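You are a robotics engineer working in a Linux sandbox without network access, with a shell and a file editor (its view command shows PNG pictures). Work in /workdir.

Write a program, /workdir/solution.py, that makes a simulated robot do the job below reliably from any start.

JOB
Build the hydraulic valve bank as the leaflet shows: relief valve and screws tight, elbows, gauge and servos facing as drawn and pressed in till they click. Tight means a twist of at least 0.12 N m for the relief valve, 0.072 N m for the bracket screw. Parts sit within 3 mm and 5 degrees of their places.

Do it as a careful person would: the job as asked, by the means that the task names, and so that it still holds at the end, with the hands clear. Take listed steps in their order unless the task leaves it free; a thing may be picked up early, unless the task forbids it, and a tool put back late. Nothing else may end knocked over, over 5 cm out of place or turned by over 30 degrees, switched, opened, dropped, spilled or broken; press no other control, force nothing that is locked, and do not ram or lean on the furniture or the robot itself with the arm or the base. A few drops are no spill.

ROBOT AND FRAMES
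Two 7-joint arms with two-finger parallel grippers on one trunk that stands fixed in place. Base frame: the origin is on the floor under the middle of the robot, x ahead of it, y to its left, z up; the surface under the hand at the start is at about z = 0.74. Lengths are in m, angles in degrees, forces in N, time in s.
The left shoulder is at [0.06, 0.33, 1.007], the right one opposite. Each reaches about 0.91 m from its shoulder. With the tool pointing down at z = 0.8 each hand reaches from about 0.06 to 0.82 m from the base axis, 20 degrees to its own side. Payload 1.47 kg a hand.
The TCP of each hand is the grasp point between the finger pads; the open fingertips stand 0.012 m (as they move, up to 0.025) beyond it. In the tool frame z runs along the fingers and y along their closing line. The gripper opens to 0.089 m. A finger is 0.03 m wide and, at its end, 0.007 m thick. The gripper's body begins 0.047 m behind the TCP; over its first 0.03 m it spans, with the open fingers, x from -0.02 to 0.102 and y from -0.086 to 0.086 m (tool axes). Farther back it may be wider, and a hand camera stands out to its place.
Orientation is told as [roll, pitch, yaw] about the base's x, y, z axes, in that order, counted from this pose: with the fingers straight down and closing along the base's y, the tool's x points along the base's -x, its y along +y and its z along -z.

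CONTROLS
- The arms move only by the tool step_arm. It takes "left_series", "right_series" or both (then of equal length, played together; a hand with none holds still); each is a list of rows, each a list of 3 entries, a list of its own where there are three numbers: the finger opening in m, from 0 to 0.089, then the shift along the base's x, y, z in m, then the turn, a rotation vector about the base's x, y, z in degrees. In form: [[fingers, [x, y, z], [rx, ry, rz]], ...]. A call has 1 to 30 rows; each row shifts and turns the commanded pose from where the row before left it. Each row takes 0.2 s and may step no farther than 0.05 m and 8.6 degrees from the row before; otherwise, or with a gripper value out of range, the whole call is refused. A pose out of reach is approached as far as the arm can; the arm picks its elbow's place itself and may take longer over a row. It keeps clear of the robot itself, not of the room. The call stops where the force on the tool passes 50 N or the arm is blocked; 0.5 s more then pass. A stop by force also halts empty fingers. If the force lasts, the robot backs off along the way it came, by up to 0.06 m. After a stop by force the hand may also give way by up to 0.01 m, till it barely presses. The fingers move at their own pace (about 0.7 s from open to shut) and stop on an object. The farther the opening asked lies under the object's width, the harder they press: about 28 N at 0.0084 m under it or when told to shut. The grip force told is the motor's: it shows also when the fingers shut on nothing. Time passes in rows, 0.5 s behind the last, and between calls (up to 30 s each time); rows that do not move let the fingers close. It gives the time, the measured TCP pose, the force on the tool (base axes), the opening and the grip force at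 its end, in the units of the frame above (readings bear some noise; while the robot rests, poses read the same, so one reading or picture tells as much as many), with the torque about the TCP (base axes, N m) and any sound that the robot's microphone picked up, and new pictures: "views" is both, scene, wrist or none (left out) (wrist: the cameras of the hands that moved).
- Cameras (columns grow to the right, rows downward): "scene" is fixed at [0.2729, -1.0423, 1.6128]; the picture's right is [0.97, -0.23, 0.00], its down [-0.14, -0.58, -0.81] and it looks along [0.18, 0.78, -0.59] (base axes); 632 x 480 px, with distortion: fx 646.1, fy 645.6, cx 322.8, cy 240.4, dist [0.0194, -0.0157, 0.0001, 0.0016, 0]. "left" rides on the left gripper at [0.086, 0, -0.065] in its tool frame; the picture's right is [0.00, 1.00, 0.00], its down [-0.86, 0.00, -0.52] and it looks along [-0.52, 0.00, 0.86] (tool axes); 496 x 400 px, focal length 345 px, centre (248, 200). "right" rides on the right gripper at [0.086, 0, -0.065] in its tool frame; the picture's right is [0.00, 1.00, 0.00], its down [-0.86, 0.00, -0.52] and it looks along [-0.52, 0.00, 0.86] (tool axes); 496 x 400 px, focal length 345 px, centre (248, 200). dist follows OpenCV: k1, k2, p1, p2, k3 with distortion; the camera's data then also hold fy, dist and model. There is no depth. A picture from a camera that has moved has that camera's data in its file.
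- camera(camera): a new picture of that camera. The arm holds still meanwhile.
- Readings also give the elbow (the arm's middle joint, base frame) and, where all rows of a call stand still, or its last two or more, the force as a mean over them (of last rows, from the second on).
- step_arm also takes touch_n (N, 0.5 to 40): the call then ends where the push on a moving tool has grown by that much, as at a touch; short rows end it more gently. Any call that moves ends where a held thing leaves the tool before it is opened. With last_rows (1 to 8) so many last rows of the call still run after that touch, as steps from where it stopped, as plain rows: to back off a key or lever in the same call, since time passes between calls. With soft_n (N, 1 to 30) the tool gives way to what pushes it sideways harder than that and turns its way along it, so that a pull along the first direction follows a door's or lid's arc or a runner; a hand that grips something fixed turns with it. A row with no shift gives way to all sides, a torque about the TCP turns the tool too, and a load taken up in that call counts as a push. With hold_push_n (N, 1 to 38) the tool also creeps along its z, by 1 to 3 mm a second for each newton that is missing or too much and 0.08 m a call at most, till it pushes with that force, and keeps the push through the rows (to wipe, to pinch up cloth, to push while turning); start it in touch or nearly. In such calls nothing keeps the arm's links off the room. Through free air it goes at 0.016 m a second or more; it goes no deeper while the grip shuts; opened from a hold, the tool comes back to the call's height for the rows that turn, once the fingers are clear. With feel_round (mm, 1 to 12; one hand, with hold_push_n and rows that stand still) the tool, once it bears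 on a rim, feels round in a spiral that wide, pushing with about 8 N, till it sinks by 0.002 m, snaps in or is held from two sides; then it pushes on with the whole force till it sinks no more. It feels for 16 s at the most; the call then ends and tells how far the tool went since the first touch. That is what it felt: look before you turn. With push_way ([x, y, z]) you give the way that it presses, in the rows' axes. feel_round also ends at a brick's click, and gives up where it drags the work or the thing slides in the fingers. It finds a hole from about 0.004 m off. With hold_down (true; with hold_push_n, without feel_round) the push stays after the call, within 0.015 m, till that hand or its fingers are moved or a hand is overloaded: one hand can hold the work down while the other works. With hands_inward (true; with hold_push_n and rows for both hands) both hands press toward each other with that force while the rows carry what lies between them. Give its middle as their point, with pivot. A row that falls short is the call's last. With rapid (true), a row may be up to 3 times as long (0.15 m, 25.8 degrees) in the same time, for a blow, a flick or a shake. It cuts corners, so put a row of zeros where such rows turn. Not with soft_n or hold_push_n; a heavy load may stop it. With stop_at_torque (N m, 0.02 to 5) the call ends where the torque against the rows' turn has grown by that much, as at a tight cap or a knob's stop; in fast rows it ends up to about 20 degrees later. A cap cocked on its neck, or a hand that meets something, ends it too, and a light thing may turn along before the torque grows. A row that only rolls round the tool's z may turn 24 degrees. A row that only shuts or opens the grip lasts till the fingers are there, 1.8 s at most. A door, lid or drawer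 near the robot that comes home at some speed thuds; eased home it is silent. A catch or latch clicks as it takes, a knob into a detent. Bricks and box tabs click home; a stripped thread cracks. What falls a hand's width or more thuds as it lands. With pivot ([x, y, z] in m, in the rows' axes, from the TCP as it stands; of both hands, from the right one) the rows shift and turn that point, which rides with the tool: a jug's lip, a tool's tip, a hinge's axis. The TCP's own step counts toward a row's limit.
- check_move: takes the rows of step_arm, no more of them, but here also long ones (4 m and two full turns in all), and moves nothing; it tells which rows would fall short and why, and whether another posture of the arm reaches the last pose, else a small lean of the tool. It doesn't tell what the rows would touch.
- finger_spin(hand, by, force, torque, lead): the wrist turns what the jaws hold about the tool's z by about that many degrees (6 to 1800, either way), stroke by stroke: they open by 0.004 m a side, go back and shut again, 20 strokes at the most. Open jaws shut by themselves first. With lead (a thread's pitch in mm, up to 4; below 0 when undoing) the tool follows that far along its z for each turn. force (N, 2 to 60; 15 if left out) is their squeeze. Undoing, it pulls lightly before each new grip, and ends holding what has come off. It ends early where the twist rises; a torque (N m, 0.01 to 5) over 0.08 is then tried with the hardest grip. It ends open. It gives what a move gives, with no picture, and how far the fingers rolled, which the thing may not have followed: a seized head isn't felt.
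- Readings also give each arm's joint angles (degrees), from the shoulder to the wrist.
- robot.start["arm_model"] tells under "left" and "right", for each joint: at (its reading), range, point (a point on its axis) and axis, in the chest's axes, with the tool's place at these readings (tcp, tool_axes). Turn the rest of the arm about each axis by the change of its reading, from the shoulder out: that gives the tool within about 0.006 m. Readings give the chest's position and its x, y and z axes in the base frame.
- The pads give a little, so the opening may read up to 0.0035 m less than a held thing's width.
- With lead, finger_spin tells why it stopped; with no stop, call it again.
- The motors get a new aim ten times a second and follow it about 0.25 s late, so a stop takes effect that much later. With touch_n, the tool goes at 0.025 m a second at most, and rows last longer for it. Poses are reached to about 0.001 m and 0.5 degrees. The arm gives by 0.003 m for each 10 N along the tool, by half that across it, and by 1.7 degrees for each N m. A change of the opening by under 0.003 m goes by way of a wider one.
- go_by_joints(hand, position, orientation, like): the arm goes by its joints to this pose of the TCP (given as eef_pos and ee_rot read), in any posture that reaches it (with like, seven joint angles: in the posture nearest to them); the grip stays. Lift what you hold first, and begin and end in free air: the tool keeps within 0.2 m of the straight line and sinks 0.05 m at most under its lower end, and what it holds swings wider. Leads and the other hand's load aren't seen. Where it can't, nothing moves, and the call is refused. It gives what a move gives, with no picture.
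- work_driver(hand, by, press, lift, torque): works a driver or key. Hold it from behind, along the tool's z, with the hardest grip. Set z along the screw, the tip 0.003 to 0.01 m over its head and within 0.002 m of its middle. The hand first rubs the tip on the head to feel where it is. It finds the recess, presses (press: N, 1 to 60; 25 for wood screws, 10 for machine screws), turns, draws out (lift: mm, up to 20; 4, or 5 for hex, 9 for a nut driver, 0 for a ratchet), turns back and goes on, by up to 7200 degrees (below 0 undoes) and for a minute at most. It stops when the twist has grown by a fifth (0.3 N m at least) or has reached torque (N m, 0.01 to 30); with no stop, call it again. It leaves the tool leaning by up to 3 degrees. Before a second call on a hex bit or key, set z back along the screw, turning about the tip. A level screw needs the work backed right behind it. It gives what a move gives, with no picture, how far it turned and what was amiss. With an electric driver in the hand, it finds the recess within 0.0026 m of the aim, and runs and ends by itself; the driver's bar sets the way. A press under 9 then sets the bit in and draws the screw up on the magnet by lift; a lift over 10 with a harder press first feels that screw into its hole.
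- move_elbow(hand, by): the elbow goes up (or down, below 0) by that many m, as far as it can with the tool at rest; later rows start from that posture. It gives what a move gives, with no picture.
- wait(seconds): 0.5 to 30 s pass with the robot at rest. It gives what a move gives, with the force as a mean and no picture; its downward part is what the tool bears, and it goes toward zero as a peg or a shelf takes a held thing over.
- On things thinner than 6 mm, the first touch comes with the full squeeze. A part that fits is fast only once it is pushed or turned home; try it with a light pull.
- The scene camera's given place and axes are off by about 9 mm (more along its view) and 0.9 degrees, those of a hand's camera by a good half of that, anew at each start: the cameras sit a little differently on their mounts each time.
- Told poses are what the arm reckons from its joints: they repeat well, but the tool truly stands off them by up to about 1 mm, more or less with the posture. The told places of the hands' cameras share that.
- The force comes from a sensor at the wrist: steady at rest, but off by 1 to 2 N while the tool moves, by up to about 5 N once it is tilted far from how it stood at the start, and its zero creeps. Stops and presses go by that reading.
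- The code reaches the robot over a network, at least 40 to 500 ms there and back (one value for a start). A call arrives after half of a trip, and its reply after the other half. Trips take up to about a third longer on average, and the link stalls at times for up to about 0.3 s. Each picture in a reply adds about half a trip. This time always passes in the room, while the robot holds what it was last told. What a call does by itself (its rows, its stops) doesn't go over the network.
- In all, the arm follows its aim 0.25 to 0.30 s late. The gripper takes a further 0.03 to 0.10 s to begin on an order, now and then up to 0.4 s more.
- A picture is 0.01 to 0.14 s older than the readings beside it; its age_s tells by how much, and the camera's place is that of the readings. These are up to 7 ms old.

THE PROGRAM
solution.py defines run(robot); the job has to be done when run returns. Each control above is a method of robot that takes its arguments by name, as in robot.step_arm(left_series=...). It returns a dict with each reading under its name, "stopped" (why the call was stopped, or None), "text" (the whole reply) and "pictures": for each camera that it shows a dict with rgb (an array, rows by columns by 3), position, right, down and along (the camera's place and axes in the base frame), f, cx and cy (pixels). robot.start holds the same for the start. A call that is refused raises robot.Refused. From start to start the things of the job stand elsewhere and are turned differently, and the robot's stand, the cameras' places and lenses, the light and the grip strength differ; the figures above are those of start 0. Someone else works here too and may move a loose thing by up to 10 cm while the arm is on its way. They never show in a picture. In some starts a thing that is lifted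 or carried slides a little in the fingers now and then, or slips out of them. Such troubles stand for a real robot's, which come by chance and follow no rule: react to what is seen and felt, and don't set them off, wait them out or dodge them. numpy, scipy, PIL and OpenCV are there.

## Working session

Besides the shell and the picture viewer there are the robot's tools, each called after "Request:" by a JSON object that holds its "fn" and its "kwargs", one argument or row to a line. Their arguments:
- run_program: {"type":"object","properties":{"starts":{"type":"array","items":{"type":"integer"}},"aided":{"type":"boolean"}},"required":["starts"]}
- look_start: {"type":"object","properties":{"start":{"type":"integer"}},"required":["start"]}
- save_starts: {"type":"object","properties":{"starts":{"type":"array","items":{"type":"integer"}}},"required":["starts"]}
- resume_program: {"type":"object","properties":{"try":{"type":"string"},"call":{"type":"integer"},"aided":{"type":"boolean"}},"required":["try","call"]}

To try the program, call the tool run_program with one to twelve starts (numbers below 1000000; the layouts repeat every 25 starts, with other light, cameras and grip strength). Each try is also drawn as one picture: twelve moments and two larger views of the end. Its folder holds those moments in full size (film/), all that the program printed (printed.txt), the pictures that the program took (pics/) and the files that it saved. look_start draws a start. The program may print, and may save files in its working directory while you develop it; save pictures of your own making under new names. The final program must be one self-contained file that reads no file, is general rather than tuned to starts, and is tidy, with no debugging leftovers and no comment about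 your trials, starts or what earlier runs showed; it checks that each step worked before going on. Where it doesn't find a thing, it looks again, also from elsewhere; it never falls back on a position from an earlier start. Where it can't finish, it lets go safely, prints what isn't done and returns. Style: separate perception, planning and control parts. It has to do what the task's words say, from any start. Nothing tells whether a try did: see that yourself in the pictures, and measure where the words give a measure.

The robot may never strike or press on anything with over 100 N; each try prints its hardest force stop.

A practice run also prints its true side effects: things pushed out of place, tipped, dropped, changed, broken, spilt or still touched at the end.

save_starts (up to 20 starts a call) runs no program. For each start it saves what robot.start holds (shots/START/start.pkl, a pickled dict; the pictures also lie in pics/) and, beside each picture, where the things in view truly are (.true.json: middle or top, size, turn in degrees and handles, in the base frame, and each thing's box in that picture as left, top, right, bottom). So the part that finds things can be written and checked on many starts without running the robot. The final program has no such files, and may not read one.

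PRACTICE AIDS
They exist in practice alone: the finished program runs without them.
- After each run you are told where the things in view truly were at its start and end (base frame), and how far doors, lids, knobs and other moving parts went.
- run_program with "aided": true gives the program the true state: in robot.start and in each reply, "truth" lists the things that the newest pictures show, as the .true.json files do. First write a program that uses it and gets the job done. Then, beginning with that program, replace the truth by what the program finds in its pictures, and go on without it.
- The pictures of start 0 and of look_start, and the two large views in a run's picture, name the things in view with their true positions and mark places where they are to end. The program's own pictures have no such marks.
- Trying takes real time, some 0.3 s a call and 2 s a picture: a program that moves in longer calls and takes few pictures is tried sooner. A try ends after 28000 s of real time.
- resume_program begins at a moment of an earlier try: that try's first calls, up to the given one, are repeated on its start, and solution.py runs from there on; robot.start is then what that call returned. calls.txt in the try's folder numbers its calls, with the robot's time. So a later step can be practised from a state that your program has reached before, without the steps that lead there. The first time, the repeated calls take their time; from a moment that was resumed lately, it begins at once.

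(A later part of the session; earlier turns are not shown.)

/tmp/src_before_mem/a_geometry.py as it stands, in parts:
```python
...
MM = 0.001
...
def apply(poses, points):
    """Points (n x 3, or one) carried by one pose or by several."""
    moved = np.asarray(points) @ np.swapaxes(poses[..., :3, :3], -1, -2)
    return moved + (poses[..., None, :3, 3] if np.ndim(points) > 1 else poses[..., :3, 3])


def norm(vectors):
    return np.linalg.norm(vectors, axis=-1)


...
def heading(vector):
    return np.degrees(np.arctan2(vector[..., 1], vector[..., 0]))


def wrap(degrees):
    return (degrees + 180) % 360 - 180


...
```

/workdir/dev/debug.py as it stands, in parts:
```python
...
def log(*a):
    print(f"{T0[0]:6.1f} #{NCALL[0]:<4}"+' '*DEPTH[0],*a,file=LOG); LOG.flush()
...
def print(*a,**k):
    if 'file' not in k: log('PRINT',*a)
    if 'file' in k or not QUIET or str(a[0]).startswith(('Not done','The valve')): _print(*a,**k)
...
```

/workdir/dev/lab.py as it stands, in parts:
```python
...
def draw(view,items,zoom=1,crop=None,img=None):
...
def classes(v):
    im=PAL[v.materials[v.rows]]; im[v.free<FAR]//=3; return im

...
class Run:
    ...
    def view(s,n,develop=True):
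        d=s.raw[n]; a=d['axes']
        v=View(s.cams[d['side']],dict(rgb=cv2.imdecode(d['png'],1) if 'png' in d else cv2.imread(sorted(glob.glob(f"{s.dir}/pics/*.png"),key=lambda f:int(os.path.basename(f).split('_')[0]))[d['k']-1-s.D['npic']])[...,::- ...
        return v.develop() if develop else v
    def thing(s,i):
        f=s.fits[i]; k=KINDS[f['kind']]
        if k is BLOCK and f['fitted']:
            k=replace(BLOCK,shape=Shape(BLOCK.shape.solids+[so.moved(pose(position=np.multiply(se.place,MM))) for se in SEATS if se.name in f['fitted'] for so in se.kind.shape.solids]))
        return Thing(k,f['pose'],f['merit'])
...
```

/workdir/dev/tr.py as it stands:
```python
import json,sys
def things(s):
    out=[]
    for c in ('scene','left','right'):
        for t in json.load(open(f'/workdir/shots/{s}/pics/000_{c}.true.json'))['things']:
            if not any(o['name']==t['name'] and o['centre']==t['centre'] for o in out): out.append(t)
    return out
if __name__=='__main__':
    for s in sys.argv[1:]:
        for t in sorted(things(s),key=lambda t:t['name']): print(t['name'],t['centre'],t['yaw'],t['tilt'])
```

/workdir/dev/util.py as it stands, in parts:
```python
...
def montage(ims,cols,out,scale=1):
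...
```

```bash
cd /workdir; cat src/c_views.py
```

```text
# ======================================================================================
# Perception
# ======================================================================================

# Each material's log(red/green), log(green/blue) and log(brightness) against the bench's: mean, spread, share.
PALETTE = (
    (BENCH, (0.00, -0.01, 0.07), (0.023, 0.040, 0.13), 10.5),
    (BENCH, (0.03, 0.03, -0.19), (0.023, 0.038, 0.25), 1.8),
    (WOOD, (0.14, 0.08, -0.43), (0.037, 0.076, 0.33), 0.5),
    (WOOD, (0.20, 0.15, -0.39), (0.033, 0.062, 0.17), 0.9),
    (WOOD, (0.22, 0.24, -0.92), (0.039, 0.074, 0.34), 0.6),
    (BRASS, (0.09, 0.35, -0.02), (0.062, 0.194, 0.30), 0.2),
    (BRASS, (0.18, 0.68, -0.36), (0.034, 0.148, 0.21), 0.5),
    (BRASS, (0.25, 0.99, -0.53), (0.041, 0.209, 0.25), 0.3),
    (ORANGE, (0.54, 0.70, -0.65), (0.033, 0.128, 0.25), 0.4),
    (ORANGE, (0.45, 0.42, -0.36), (0.044, 0.112, 0.22), 0.6),
    (RED, (0.80, -0.18, -0.68), (0.135, 0.044, 0.17), 0.3),
    (RED, (1.05, -0.11, -0.90), (0.104, 0.046, 0.12), 0.6),
    (RED, (0.82, 0.10, -1.23), (0.158, 0.109, 0.31), 0.2),
    (BLUE, (-0.16, -0.45, -0.55), (0.133, 0.267, 0.53), 0.1),
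    (BLUE, (-0.48, -0.80, -0.40), (0.091, 0.061, 0.15), 0.9),
    (PURPLE, (0.58, -1.11, -1.04), (0.060, 0.060, 0.27), 0.8),
    (PURPLE, (0.41, -0.80, -0.88), (0.176, 0.227, 0.49), 0.2),
    (GREEN, (-0.54, 0.18, -0.31), (0.239, 0.195, 0.29), 0.2),
    (GREEN, (-1.01, 0.35, -0.33), (0.072, 0.043, 0.15), 0.8),
    (DARK, (0.02, -0.07, -1.13), (0.055, 0.164, 0.29), 0.6),
    (DARK, (-0.08, -0.24, -0.90), (0.030, 0.045, 0.20), 1.4),
    (PALE, (-0.10, -0.24, 0.29), (0.020, 0.033, 0.20), 1.9),
    (PALE, (-0.07, -0.17, -0.27), (0.028, 0.041, 0.33), 0.3),
    (GREY, (-0.09, -0.25, -0.45), (0.030, 0.045, 0.13), 0.5))
TINT_STEPS = (0.008, 0.016, 0.05)
SUREST = 3.0
FAR = 9.0


def sample(image, pixels):
    """Values of an image between its pixels."""
    flat = pixels.reshape(len(pixels), -1, 2).astype(np.float32)
    values = cv2.remap(np.float32(image), flat, None, cv2.INTER_LINEAR, borderMode=cv2.BORDER_REPLICATE)
    return values.reshape(pixels.shape[:-1] + image.shape[2:])


def lookup(image, pixels):
    """Values of an image at the nearest pixels; the border stands for all beyond it."""
    u = np.clip(np.rint(pixels[..., 0]), 0, image.shape[1] - 1).astype(int)
    v = np.clip(np.rint(pixels[..., 1]), 0, image.shape[0] - 1).astype(int)
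    return image[v, u]


def log_colour(rgb, scale=1.0):
    logs = np.log(rgb / scale + 0.06)
    return np.stack([logs[..., 0] - logs[..., 1], logs[..., 1] - logs[..., 2], logs[..., 1]], -1)


def material_odds(tints):
    """For each tint, the log odds of each material, and the likeliest material."""
    weights = np.full((MIRROR + 1, len(tints)), 1e-6)
    for material, mean, width, share in PALETTE:
        weights[material] += share / np.prod(width) * (1 + (((tints - mean) / width) ** 2).sum(-1) / 8) ** -5.5
    total, greys = weights.sum(0), weights[DARK:MIRROR].sum(0)
    weights[[DARK, PALE]] += weights[GREY]
    likeliest = weights[:GREY].argmax(0)
    weights[GREY] = greys
    odds = np.log(weights / (np.maximum(total - weights, 0) + 0.02))
    odds[GREY] += 2
    odds[STEEL], odds[MIRROR] = np.maximum(odds[PALE], 0), 0
    return np.clip(odds.T, -SUREST, SUREST), likeliest


class Camera:
    """A hand camera: how it truly sits on its mount, and how the bench looks to it."""

    def __init__(self):
        self.mount = np.zeros(6)
        self.bench = np.float32([160, 136, 100])

    def learn_bench(self, views):
        """Takes the yellowest of the common colours for the bench's."""
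        rgb = cv2.resize(np.vstack([view.rgb[:280] for view in views]).astype(np.float32), None, None, 0.25, 0.25, cv2.INTER_AREA)
        rgb = rgb[(rgb.min(2) > 35) & (rgb.max(2) < 250)]
        tints, bins = np.log(rgb[:, :2] / rgb[:, 1:]), np.arange(-0.3, 0.9, 0.01)
        counts = cv2.GaussianBlur(np.histogram2d(*tints.T, bins=(bins, bins))[0], (0, 0), 1.5)
        peaks = (counts == cv2.dilate(counts, np.ones((5, 5)))) & (counts > 0.03 * counts.max())
        common = bins[np.argwhere(peaks)] + 0.005
        tint = common[np.argmax(common @ [-1.2, 1] + 0.02 * np.log(counts[peaks]))]
        self.bench = np.median(rgb[norm(tints - tint) < 0.03], 0)

    @staticmethod
    def finger_edges(gap):
        """Points on the sharp edges of both fingers, and the edges' directions, in the tool frame."""
        edges = (((-14.7, 0, -25), (-14.7, 0, -4), 10), ((-11, 0, 0), (11, 0, 0), 10),
                 ((15.7, 3, -0.75), (15.7, 6, -0.75), 5), ((15.7, 7, -2), (15.7, 7, -9), 6))
        points = np.vstack([np.linspace(a, b, n) for a, b, n in edges]) * MM + [0, gap / 2, finger_reach(gap)]
        ways = np.vstack([np.tile(unit(np.subtract(b, a)), (n, 1)) for a, b, n in edges])
        return np.vstack([points, points * [1, -1, 1]]), np.vstack([ways, ways * [-1, 1, -1]])

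    def calibrate(self, views):
        """Finds the mount's error from where the fingers show in pictures at several openings."""
        def project(view, points, mount):
            local = (points - CAMERA_PLACE - mount[:3]) @ CAMERA_AXES @ Rotation.from_rotvec(mount[3:]).as_matrix()
            return local[..., :2] / local[..., 2:] * view.focal + view.centre

        def edges(view, mount):
            points, ways = self.finger_edges(view.gap)
            pixels = project(view, points, mount)
            return points, pixels, unit(project(view, points + 1e-4 * ways, mount) - pixels)[:, ::-1] * [1, -1]

        def measure(view, reach):
            points, pixels, out = edges(view, self.mount)
            grey, steps, out = view.rgb.mean(2), np.arange(-reach, reach + 0.1, 0.25), out[:, None]
            line = pixels[:, None] + steps[:, None] * out
            rise = sample(grey, line + 0.75 * out) - sample(grey, line - 0.75 * out)
            rise *= sample(grey, line - 2.5 * out) < 0.6 * sample(grey, line + 2.5 * out)
            weight = np.clip(rise - 0.6 * rise.max(1, keepdims=True), 1e-9, None)
            found = pixels + out[:, 0] * (weight @ steps / weight.sum(1))[:, None]
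            return view, points, found, out[:, 0] * (rise.max(1, keepdims=True) > 6)

        def misses(mount):
            return np.concatenate([((project(view, points, mount) - found) * out).sum(1)
                                   for view, points, found, out in measured] + [mount[3:] * 120])

        shifts = np.array(list(itertools.product(np.arange(-15, 16) * MM, repeat=3)))
        contrast = 0
        for view in views:
            grey = np.log(cv2.GaussianBlur(view.rgb.mean(2), (0, 0), 1.5) + 10)
            points, _, out = edges(view, np.zeros(6))
            pixels = project(view, points - shifts[:, None], np.zeros(6))
            contrast += np.clip(sample(grey, pixels + 3 * out) - sample(grey, pixels - 3 * out), -0.5, 0.5).sum(1)
        self.mount = np.r_[shifts[contrast.argmax()], 0, 0, 0]
        for reach in (5, 3, 2.5):
            measured = [measure(view, reach) for view in views]
            self.mount = least_squares(misses, self.mount, x_scale=MM, loss="soft_l1", f_scale=0.4).x


class View:
    """One picture of a hand camera. Depths are counted along the camera's axis."""

    def __init__(self, camera, picture, tool, gap):
        self.camera, self.tool, self.gap = camera, tool, gap
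        self.rgb = np.asarray(picture["rgb"], np.uint8)
        self.told_axes = np.transpose([picture["right"], picture["down"], picture["along"]])
        self.focal, self.centre = picture["f"], np.array([picture["cx"], picture["cy"]]) - 0.5
        self.size = np.array(self.rgb.shape[1::-1])

    def develop(self):
        """Places the view by the camera's calibration, and gives each pixel its row in a table of tints."""
        self.eye = apply(self.tool, CAMERA_PLACE + self.camera.mount[:3])
        self.axes = self.told_axes @ Rotation.from_rotvec(self.camera.mount[3:]).as_matrix()
        self.free = np.pad(np.full(self.size[::-1] - 4, FAR, np.float32), 2)
        self.free = self.behind(Shape(finger_solids(self.gap)), self.tool).free
        tints = self.tints().reshape(-1, 3)
        _, first, rows = np.unique(np.rint(tints / TINT_STEPS) @ [1, 1e3, 1e6], return_index=True, return_inverse=True)
        self.rows = rows.reshape(self.size[::-1]).astype(np.min_scalar_type(len(first)))
        odds, materials = material_odds(tints[first])
        # The last row is for pixels that are explained already.
        self.odds = np.vstack([odds, np.r_[np.full(MIRROR, -SUREST / 2), 0]]).astype(np.float16)
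        self.materials = np.uint8(np.r_[materials, MIRROR])
        self.yellow = np.r_[tints[first, 1] - tints[first, 0] > -0.05, False]
        return self

    def tints(self):
        """The colour of each pixel, reckoned against the bench nearby."""
        def spread(image):
            small = cv2.resize(image, None, fx=0.125, fy=0.125, interpolation=cv2.INTER_AREA)
            return cv2.resize(cv2.GaussianBlur(small, (0, 0), 4), tuple(self.size))

        rgb = cv2.GaussianBlur(np.float32(self.rgb), (0, 0), 0.6)
        colour = log_colour(rgb, self.camera.bench)
        like_bench = np.exp(-(colour[..., 0] / 0.06) ** 2 - (colour[..., 1] / 0.1) ** 2) * (self.free == FAR)
        level = rgb[..., 1] / self.camera.bench[1]
        usual = ((like_bench * level).sum() + 500) / (like_bench.sum() + 500)
        light = (spread(like_bench * level) + 0.03 * usual) / (spread(like_bench) + 0.03)
        return log_colour(rgb, self.camera.bench * np.float32(np.maximum(light, 0.75 * usual))[..., None])

    def copy(self):
        view = copy.copy(self)
        view.rows = self.rows.copy()
        return view

    def shows(self, materials):
        return np.isin(self.materials, materials)[self.rows]

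    def chance(self, colour):
        return (1 / (1 + np.exp(-1.5 * np.float32(self.odds[:, colour]))))[self.rows]

    def odds_at(self, pixels, colours):
        return self.odds[lookup(self.rows, pixels), colours]

    def project(self, points):
        local = (points - self.eye) @ self.axes
        depth = np.maximum(local[..., 2], 1e-3)
        return local[..., :2] / depth[..., None] * self.focal + self.centre, depth

    def rays(self, pixels):
        return (pixels - self.centre) / self.focal @ self.axes[:, :2].T + self.axes[:, 2]

    def on_plane(self, pixels, height):
        rays = self.rays(pixels)
        return self.eye + rays * ((height - self.eye[2]) / np.minimum(rays[..., 2], -1e-3))[..., None]

    def sees(self, points):
        pixels, depth = self.project(points)
        return depth < lookup(self.free, pixels)

    def cast(self, shape, where, pixels):
        rays = self.rays(pixels.reshape(-1, 2)) @ where[:3, :3]
        depth, colour = shape.cast(apply(inverse(where), self.eye), rays)
        return depth.reshape(pixels.shape[:-1]), colour.reshape(pixels.shape[:-1])

    def frame(self, shape, where):
        """The corners of the pixel box round a body."""
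        pixels = self.project(apply(where, shape.corners))[0]
        return np.clip([pixels.min(0) - 2, pixels.max(0) + 3], 0, self.size).astype(int)

    def behind(self, shape, where):
        """This view with all that a body hides left out."""
        view = copy.copy(self)
        (left, top), (right, bottom) = self.frame(shape, where)
        if right > left and bottom > top:
            depth = self.cast(shape, where, np.mgrid[left:right:2, top:bottom:2].T + 0.5)[0]
            depth = cv2.erode(np.minimum(depth, FAR).repeat(2, 0).repeat(2, 1), np.ones((3, 3)))[:bottom - top, :right - left]
            view.free = self.free.copy()
            view.free[top:bottom, left:right] = np.minimum(self.free[top:bottom, left:right], depth)
        return view

    def drawing(self, shape, where, border):
        """A body's colours in the pixels round it, and those pixels."""
        low, high = self.frame(shape, where)
        (left, top), (right, bottom) = np.maximum(low - border, 0), np.minimum(high + border, self.size)
        stride = 1 + (right - left) * (bottom - top) // 15000
        depth, colour = (layer.repeat(stride, 0).repeat(stride, 1)[:bottom - top, :right - left] for layer in
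                         self.cast(shape, where, np.mgrid[left:right:stride, top:bottom:stride].T + (stride - 1) / 2))
        return colour, np.s_[top:bottom, left:right]

    def surroundings(self, shape, where):
        """The materials that show just outside a body's outline."""
        width = int(np.clip(2.5 * MM * self.focal / self.project(apply(where, shape.middle))[1], 3, 8))
        colour, window = self.drawing(shape, where, width)
        apart = cv2.distanceTransform(np.uint8(colour == NOTHING), cv2.DIST_L2, 3)
        return self.materials[self.rows[window]][(apart > width / 3) & (apart <= width) & (self.free[window] == FAR)]

    def paint_out(self, shape, where):
        """Makes the pixels that a body explains count for nothing else."""
        colour, window = self.drawing(shape, where, 5)
        shown = self.materials[self.rows[window]]
        for own in np.unique(colour[colour != NOTHING]):
            near = cv2.dilate(np.uint8(colour == own), np.ones((9, 9))) > 0
            self.rows[window][near & ((shown == own) | (shown >= DARK))] = len(self.materials) - 1

    def match(self, shape, where, shifts=np.zeros((1, 3)), grain=20):
        """For each shift of a body, the summed odds of its colours and the area in sight, in square mm."""
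        middle = apply(where, shape.middle)
        centre, distance = self.project(middle)
        pixels = self.project(apply(where, shape.corners))[0]
        (left, top), (right, bottom) = pixels.min(0), pixels.max(0)
        step = np.sqrt((right - left) * (bottom - top)) / grain
        pixels = np.mgrid[left + step / 2:right:step, top + step / 2:bottom:step].reshape(2, -1).T
        depth, colour = self.cast(shape, where, pixels)
        telling = (colour != NOTHING) & (colour != MIRROR)
        moved, farther = self.project(middle + shifts)
        pixels = pixels[telling] + (moved - centre)[:, None]
        seen = depth[telling] + (farther - distance)[:, None] < lookup(self.free, pixels)
        area = (step * distance / self.focal / MM) ** 2
        return (self.odds_at(pixels, colour[telling]) * seen).sum(1, np.float32) * area, seen.sum(1) * area

    def edge_offsets(self, shape, where, reach):
        """Points on a body's outlines, their normals in the picture, and how far off the picture has them.

        With a reach (pixels) the materials' odds tell; without, the nearest step in colour does.
        """
        distance = self.project(apply(where, shape.middle))[1]
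        spacing = max(2.5 * distance / self.focal, shape.radius / 14)
        points, ways = shape.outline(apply(inverse(where), self.eye), spacing)
        points, ways = apply(where, points), ways @ where[:3, :3].T
        pixels, depth = self.project(points)
        normals = unit(self.project(points + 1e-4 * ways)[0] - pixels)[:, ::-1] * [1, -1]
        beside = pixels[:, None] + np.array([[-0.5], [0.5]]) * normals[:, None]
        nearest, colours = self.cast(shape, where, beside)
        keep = (colours[:, 0] != colours[:, 1]) & (nearest.min(1) > depth - 4.5 * MM)
        keep &= lookup(self.free, pixels[:, None] + np.array([[-2], [2]]) * normals[:, None]).min(1) > depth - 2 * MM
        points, pixels, normals, depth = points[keep], pixels[keep], normals[keep], depth[keep]
        if not len(points):
            return points, normals, depth, depth

        def line(steps):
            return pixels[:, None] + steps[:, None] * normals[:, None]

        if reach:
            stride = max(1, reach / 4)
            steps = np.arange(-4, 5)
            colours = self.cast(shape, where, line(np.arange(-8.5, 9) * stride))[1]
            colours[colours == NOTHING] = MIRROR
            spots = line(np.arange(-4.5, 5) * stride)
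            seen = lookup(self.free, spots) > depth[:, None] - 2 * MM
            score = np.transpose([(self.odds_at(spots, colours[:, 4 - k:14 - k]) * seen).sum(1, np.float32) for k in steps])
            chance = np.exp((score - score.max(1, keepdims=True)) / 2)
            chance /= chance.sum(1, keepdims=True)
            offset = chance @ steps
            doubt = chance @ steps ** 2 - offset ** 2
            return points, normals, offset * stride, np.clip(1 / (doubt + 0.5) - 0.14, 0, None) / stride ** 2
        steps = np.arange(-2.5, 2.6, 0.5)
        profile = sample(self.rgb, line(np.arange(-3, 3.1, 0.5)))
        slopes = profile[:, 2:] - profile[:, :-2]
        slope = (slopes * unit(slopes[:, 3:-3].sum(1))[:, None]).sum(2)
        peak = (slope * np.exp(-(steps / 3) ** 2)).max(1)
        chance = np.clip(slope * np.exp(-(steps / 4) ** 2) - 0.55 * peak[:, None], 1e-9, None)
        return points, normals, chance @ steps / chance.sum(1), 3 * peak ** 2 / (peak ** 2 + 200)


def refine(shape, where, views, play, axes=np.eye(3), reaches=(6, 4, 4, 0, 0, 0)):
    """Draws a body's outlines onto the pictures.

    `play` tells how far it may be off along the columns of `axes` (mm) and about them (degrees).
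    """
    stiffness = 1 / np.r_[np.multiply(play[:3], MM), np.radians(play[3:])] ** 2
    total = np.zeros(6)
    for reach in reaches:
        pivot = apply(where, shape.middle)
        rows, offsets, weights = [], [], []
        for view in views:
            points, normals, offset, weight = view.edge_offsets(shape, where, reach)
            pixels, depth = view.project(points)
            slant = -((pixels - view.centre) * normals).sum(1)
            pull = np.c_[normals * view.focal, slant] @ view.axes.T / depth[:, None]
            rows.append(np.c_[pull @ axes, np.cross(points - pivot, pull) @ axes])
            offsets.append(offset)
            weights.append(weight * 0.25)
        rows, offsets, weights = np.vstack(rows), np.concatenate(offsets), np.concatenate(weights)
        step, trust = np.zeros(6), 1
        for _ in range(4):
            weighted = rows.T * weights * trust
            step = np.linalg.solve(weighted @ rows + np.diag(stiffness), weighted @ offsets - stiffness * total)
            trust = 1 / (1 + ((rows @ step - offsets) / (reach / 3 or 0.6)) ** 2)
        total += step
        rotation = Rotation.from_rotvec(axes @ step[3:]).as_matrix()
        where = pose(rotation, pivot + axes @ step[:3] - rotation @ pivot) @ where
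    return where


def search(shape, poses, views, shifts, keep):
    """The poses, each at its best shift, that explain the pictures best."""
    scores = np.array([sum(view.match(shape, where, shifts)[0] for view in views) for where in poses])
    return [shifted(poses[i], shifts[scores[i].argmax()]) for i in np.argsort(-scores.max(1))[:keep]]
```

```bash
cd /workdir; cat > tmp/t.py <<'EOF'
exec(open('dev/lab.py').read())
rows=[];ims=[]
for d in sorted(glob.glob('runs/04[0-9]_start*')+glob.glob('runs/03[5-9]_start*')):
    if not os.path.exists(d+'/log.pkl'): continue
    R=Run(d[5:]); last=None
    for i,f in enumerate(R.fits):
        if f['kind']!='valve block': continue
        tr=[x for x in R.raw[f['views'][0]]['truth'] or [] if x['name']=='valve block']
        if tr and f['tag']=='follow' and last is not None:
            e=norm((apply(f['pose'],np.array([0,28.5,0])*MM)-tr[0]['centre'])[:2])*1000; ey=abs(wrap(heading(f['pose'][:3,0])-tr[0]['yaw']))
            rows.append((d[5:],i,f['merit'],e,ey,norm((f['pose']-last)[:2,3])*1000,abs(wrap(heading(f['pose'][:3,0])-heading(last[:3,0])))))
        if f['merit']>0.55: last=f['pose']
a=np.array([r[2:] for r in rows]); bad=(a[:,1]>3.5)|(a[:,2]>2.2)
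print(len(a),bad.sum(),np.histogram(a[~bad,0],np.arange(.2,1.01,.05))[0])
for r,b in zip(rows,bad):
    if b and (r[2]<.7 or r[3]>5): print(r[0],r[1],np.round(r[2:],2))
import collections
print(collections.Counter(r[0] for r,b in zip(rows,bad) if not b and r[2]<.6))
for name,i in (('045_start22',105),('045_start42',200),('045_start42',206)):
    R=Run(name); t=R.thing(i); v=R.view(R.fits[i]['views'][0]); ims+=[draw(v,[(t.kind.shape,t.pose)]),draw(v,[],img=classes(v))]
montage(ims[::2]+ims[1::2],3,'tmp/a.png')
EOF
python tmp/t.py | cut -c1-400 | tail -30
```

```text
2630 8 [   0    0    0    0    1    4   15   11    6   13   48   70  228  799 1100  327]
043_start13 40 [0.47 0.55 6.72 7.25 5.55]
043_start3 31 [0.5  4.13 4.56 0.25 5.27]
043_start6 204 [   0.01 1030.32  138.31    2.14    1.17]
043_start6 206 [  0.16 988.24 131.33 343.9   91.53]
043_start9 35 [ 0.38  8.3  15.54 16.57  2.28]
045_start48 32 [0.66 1.63 2.26 0.2  6.17]
Counter({'045_start22': 19, '045_start42': 10, '043_start13': 2})
```

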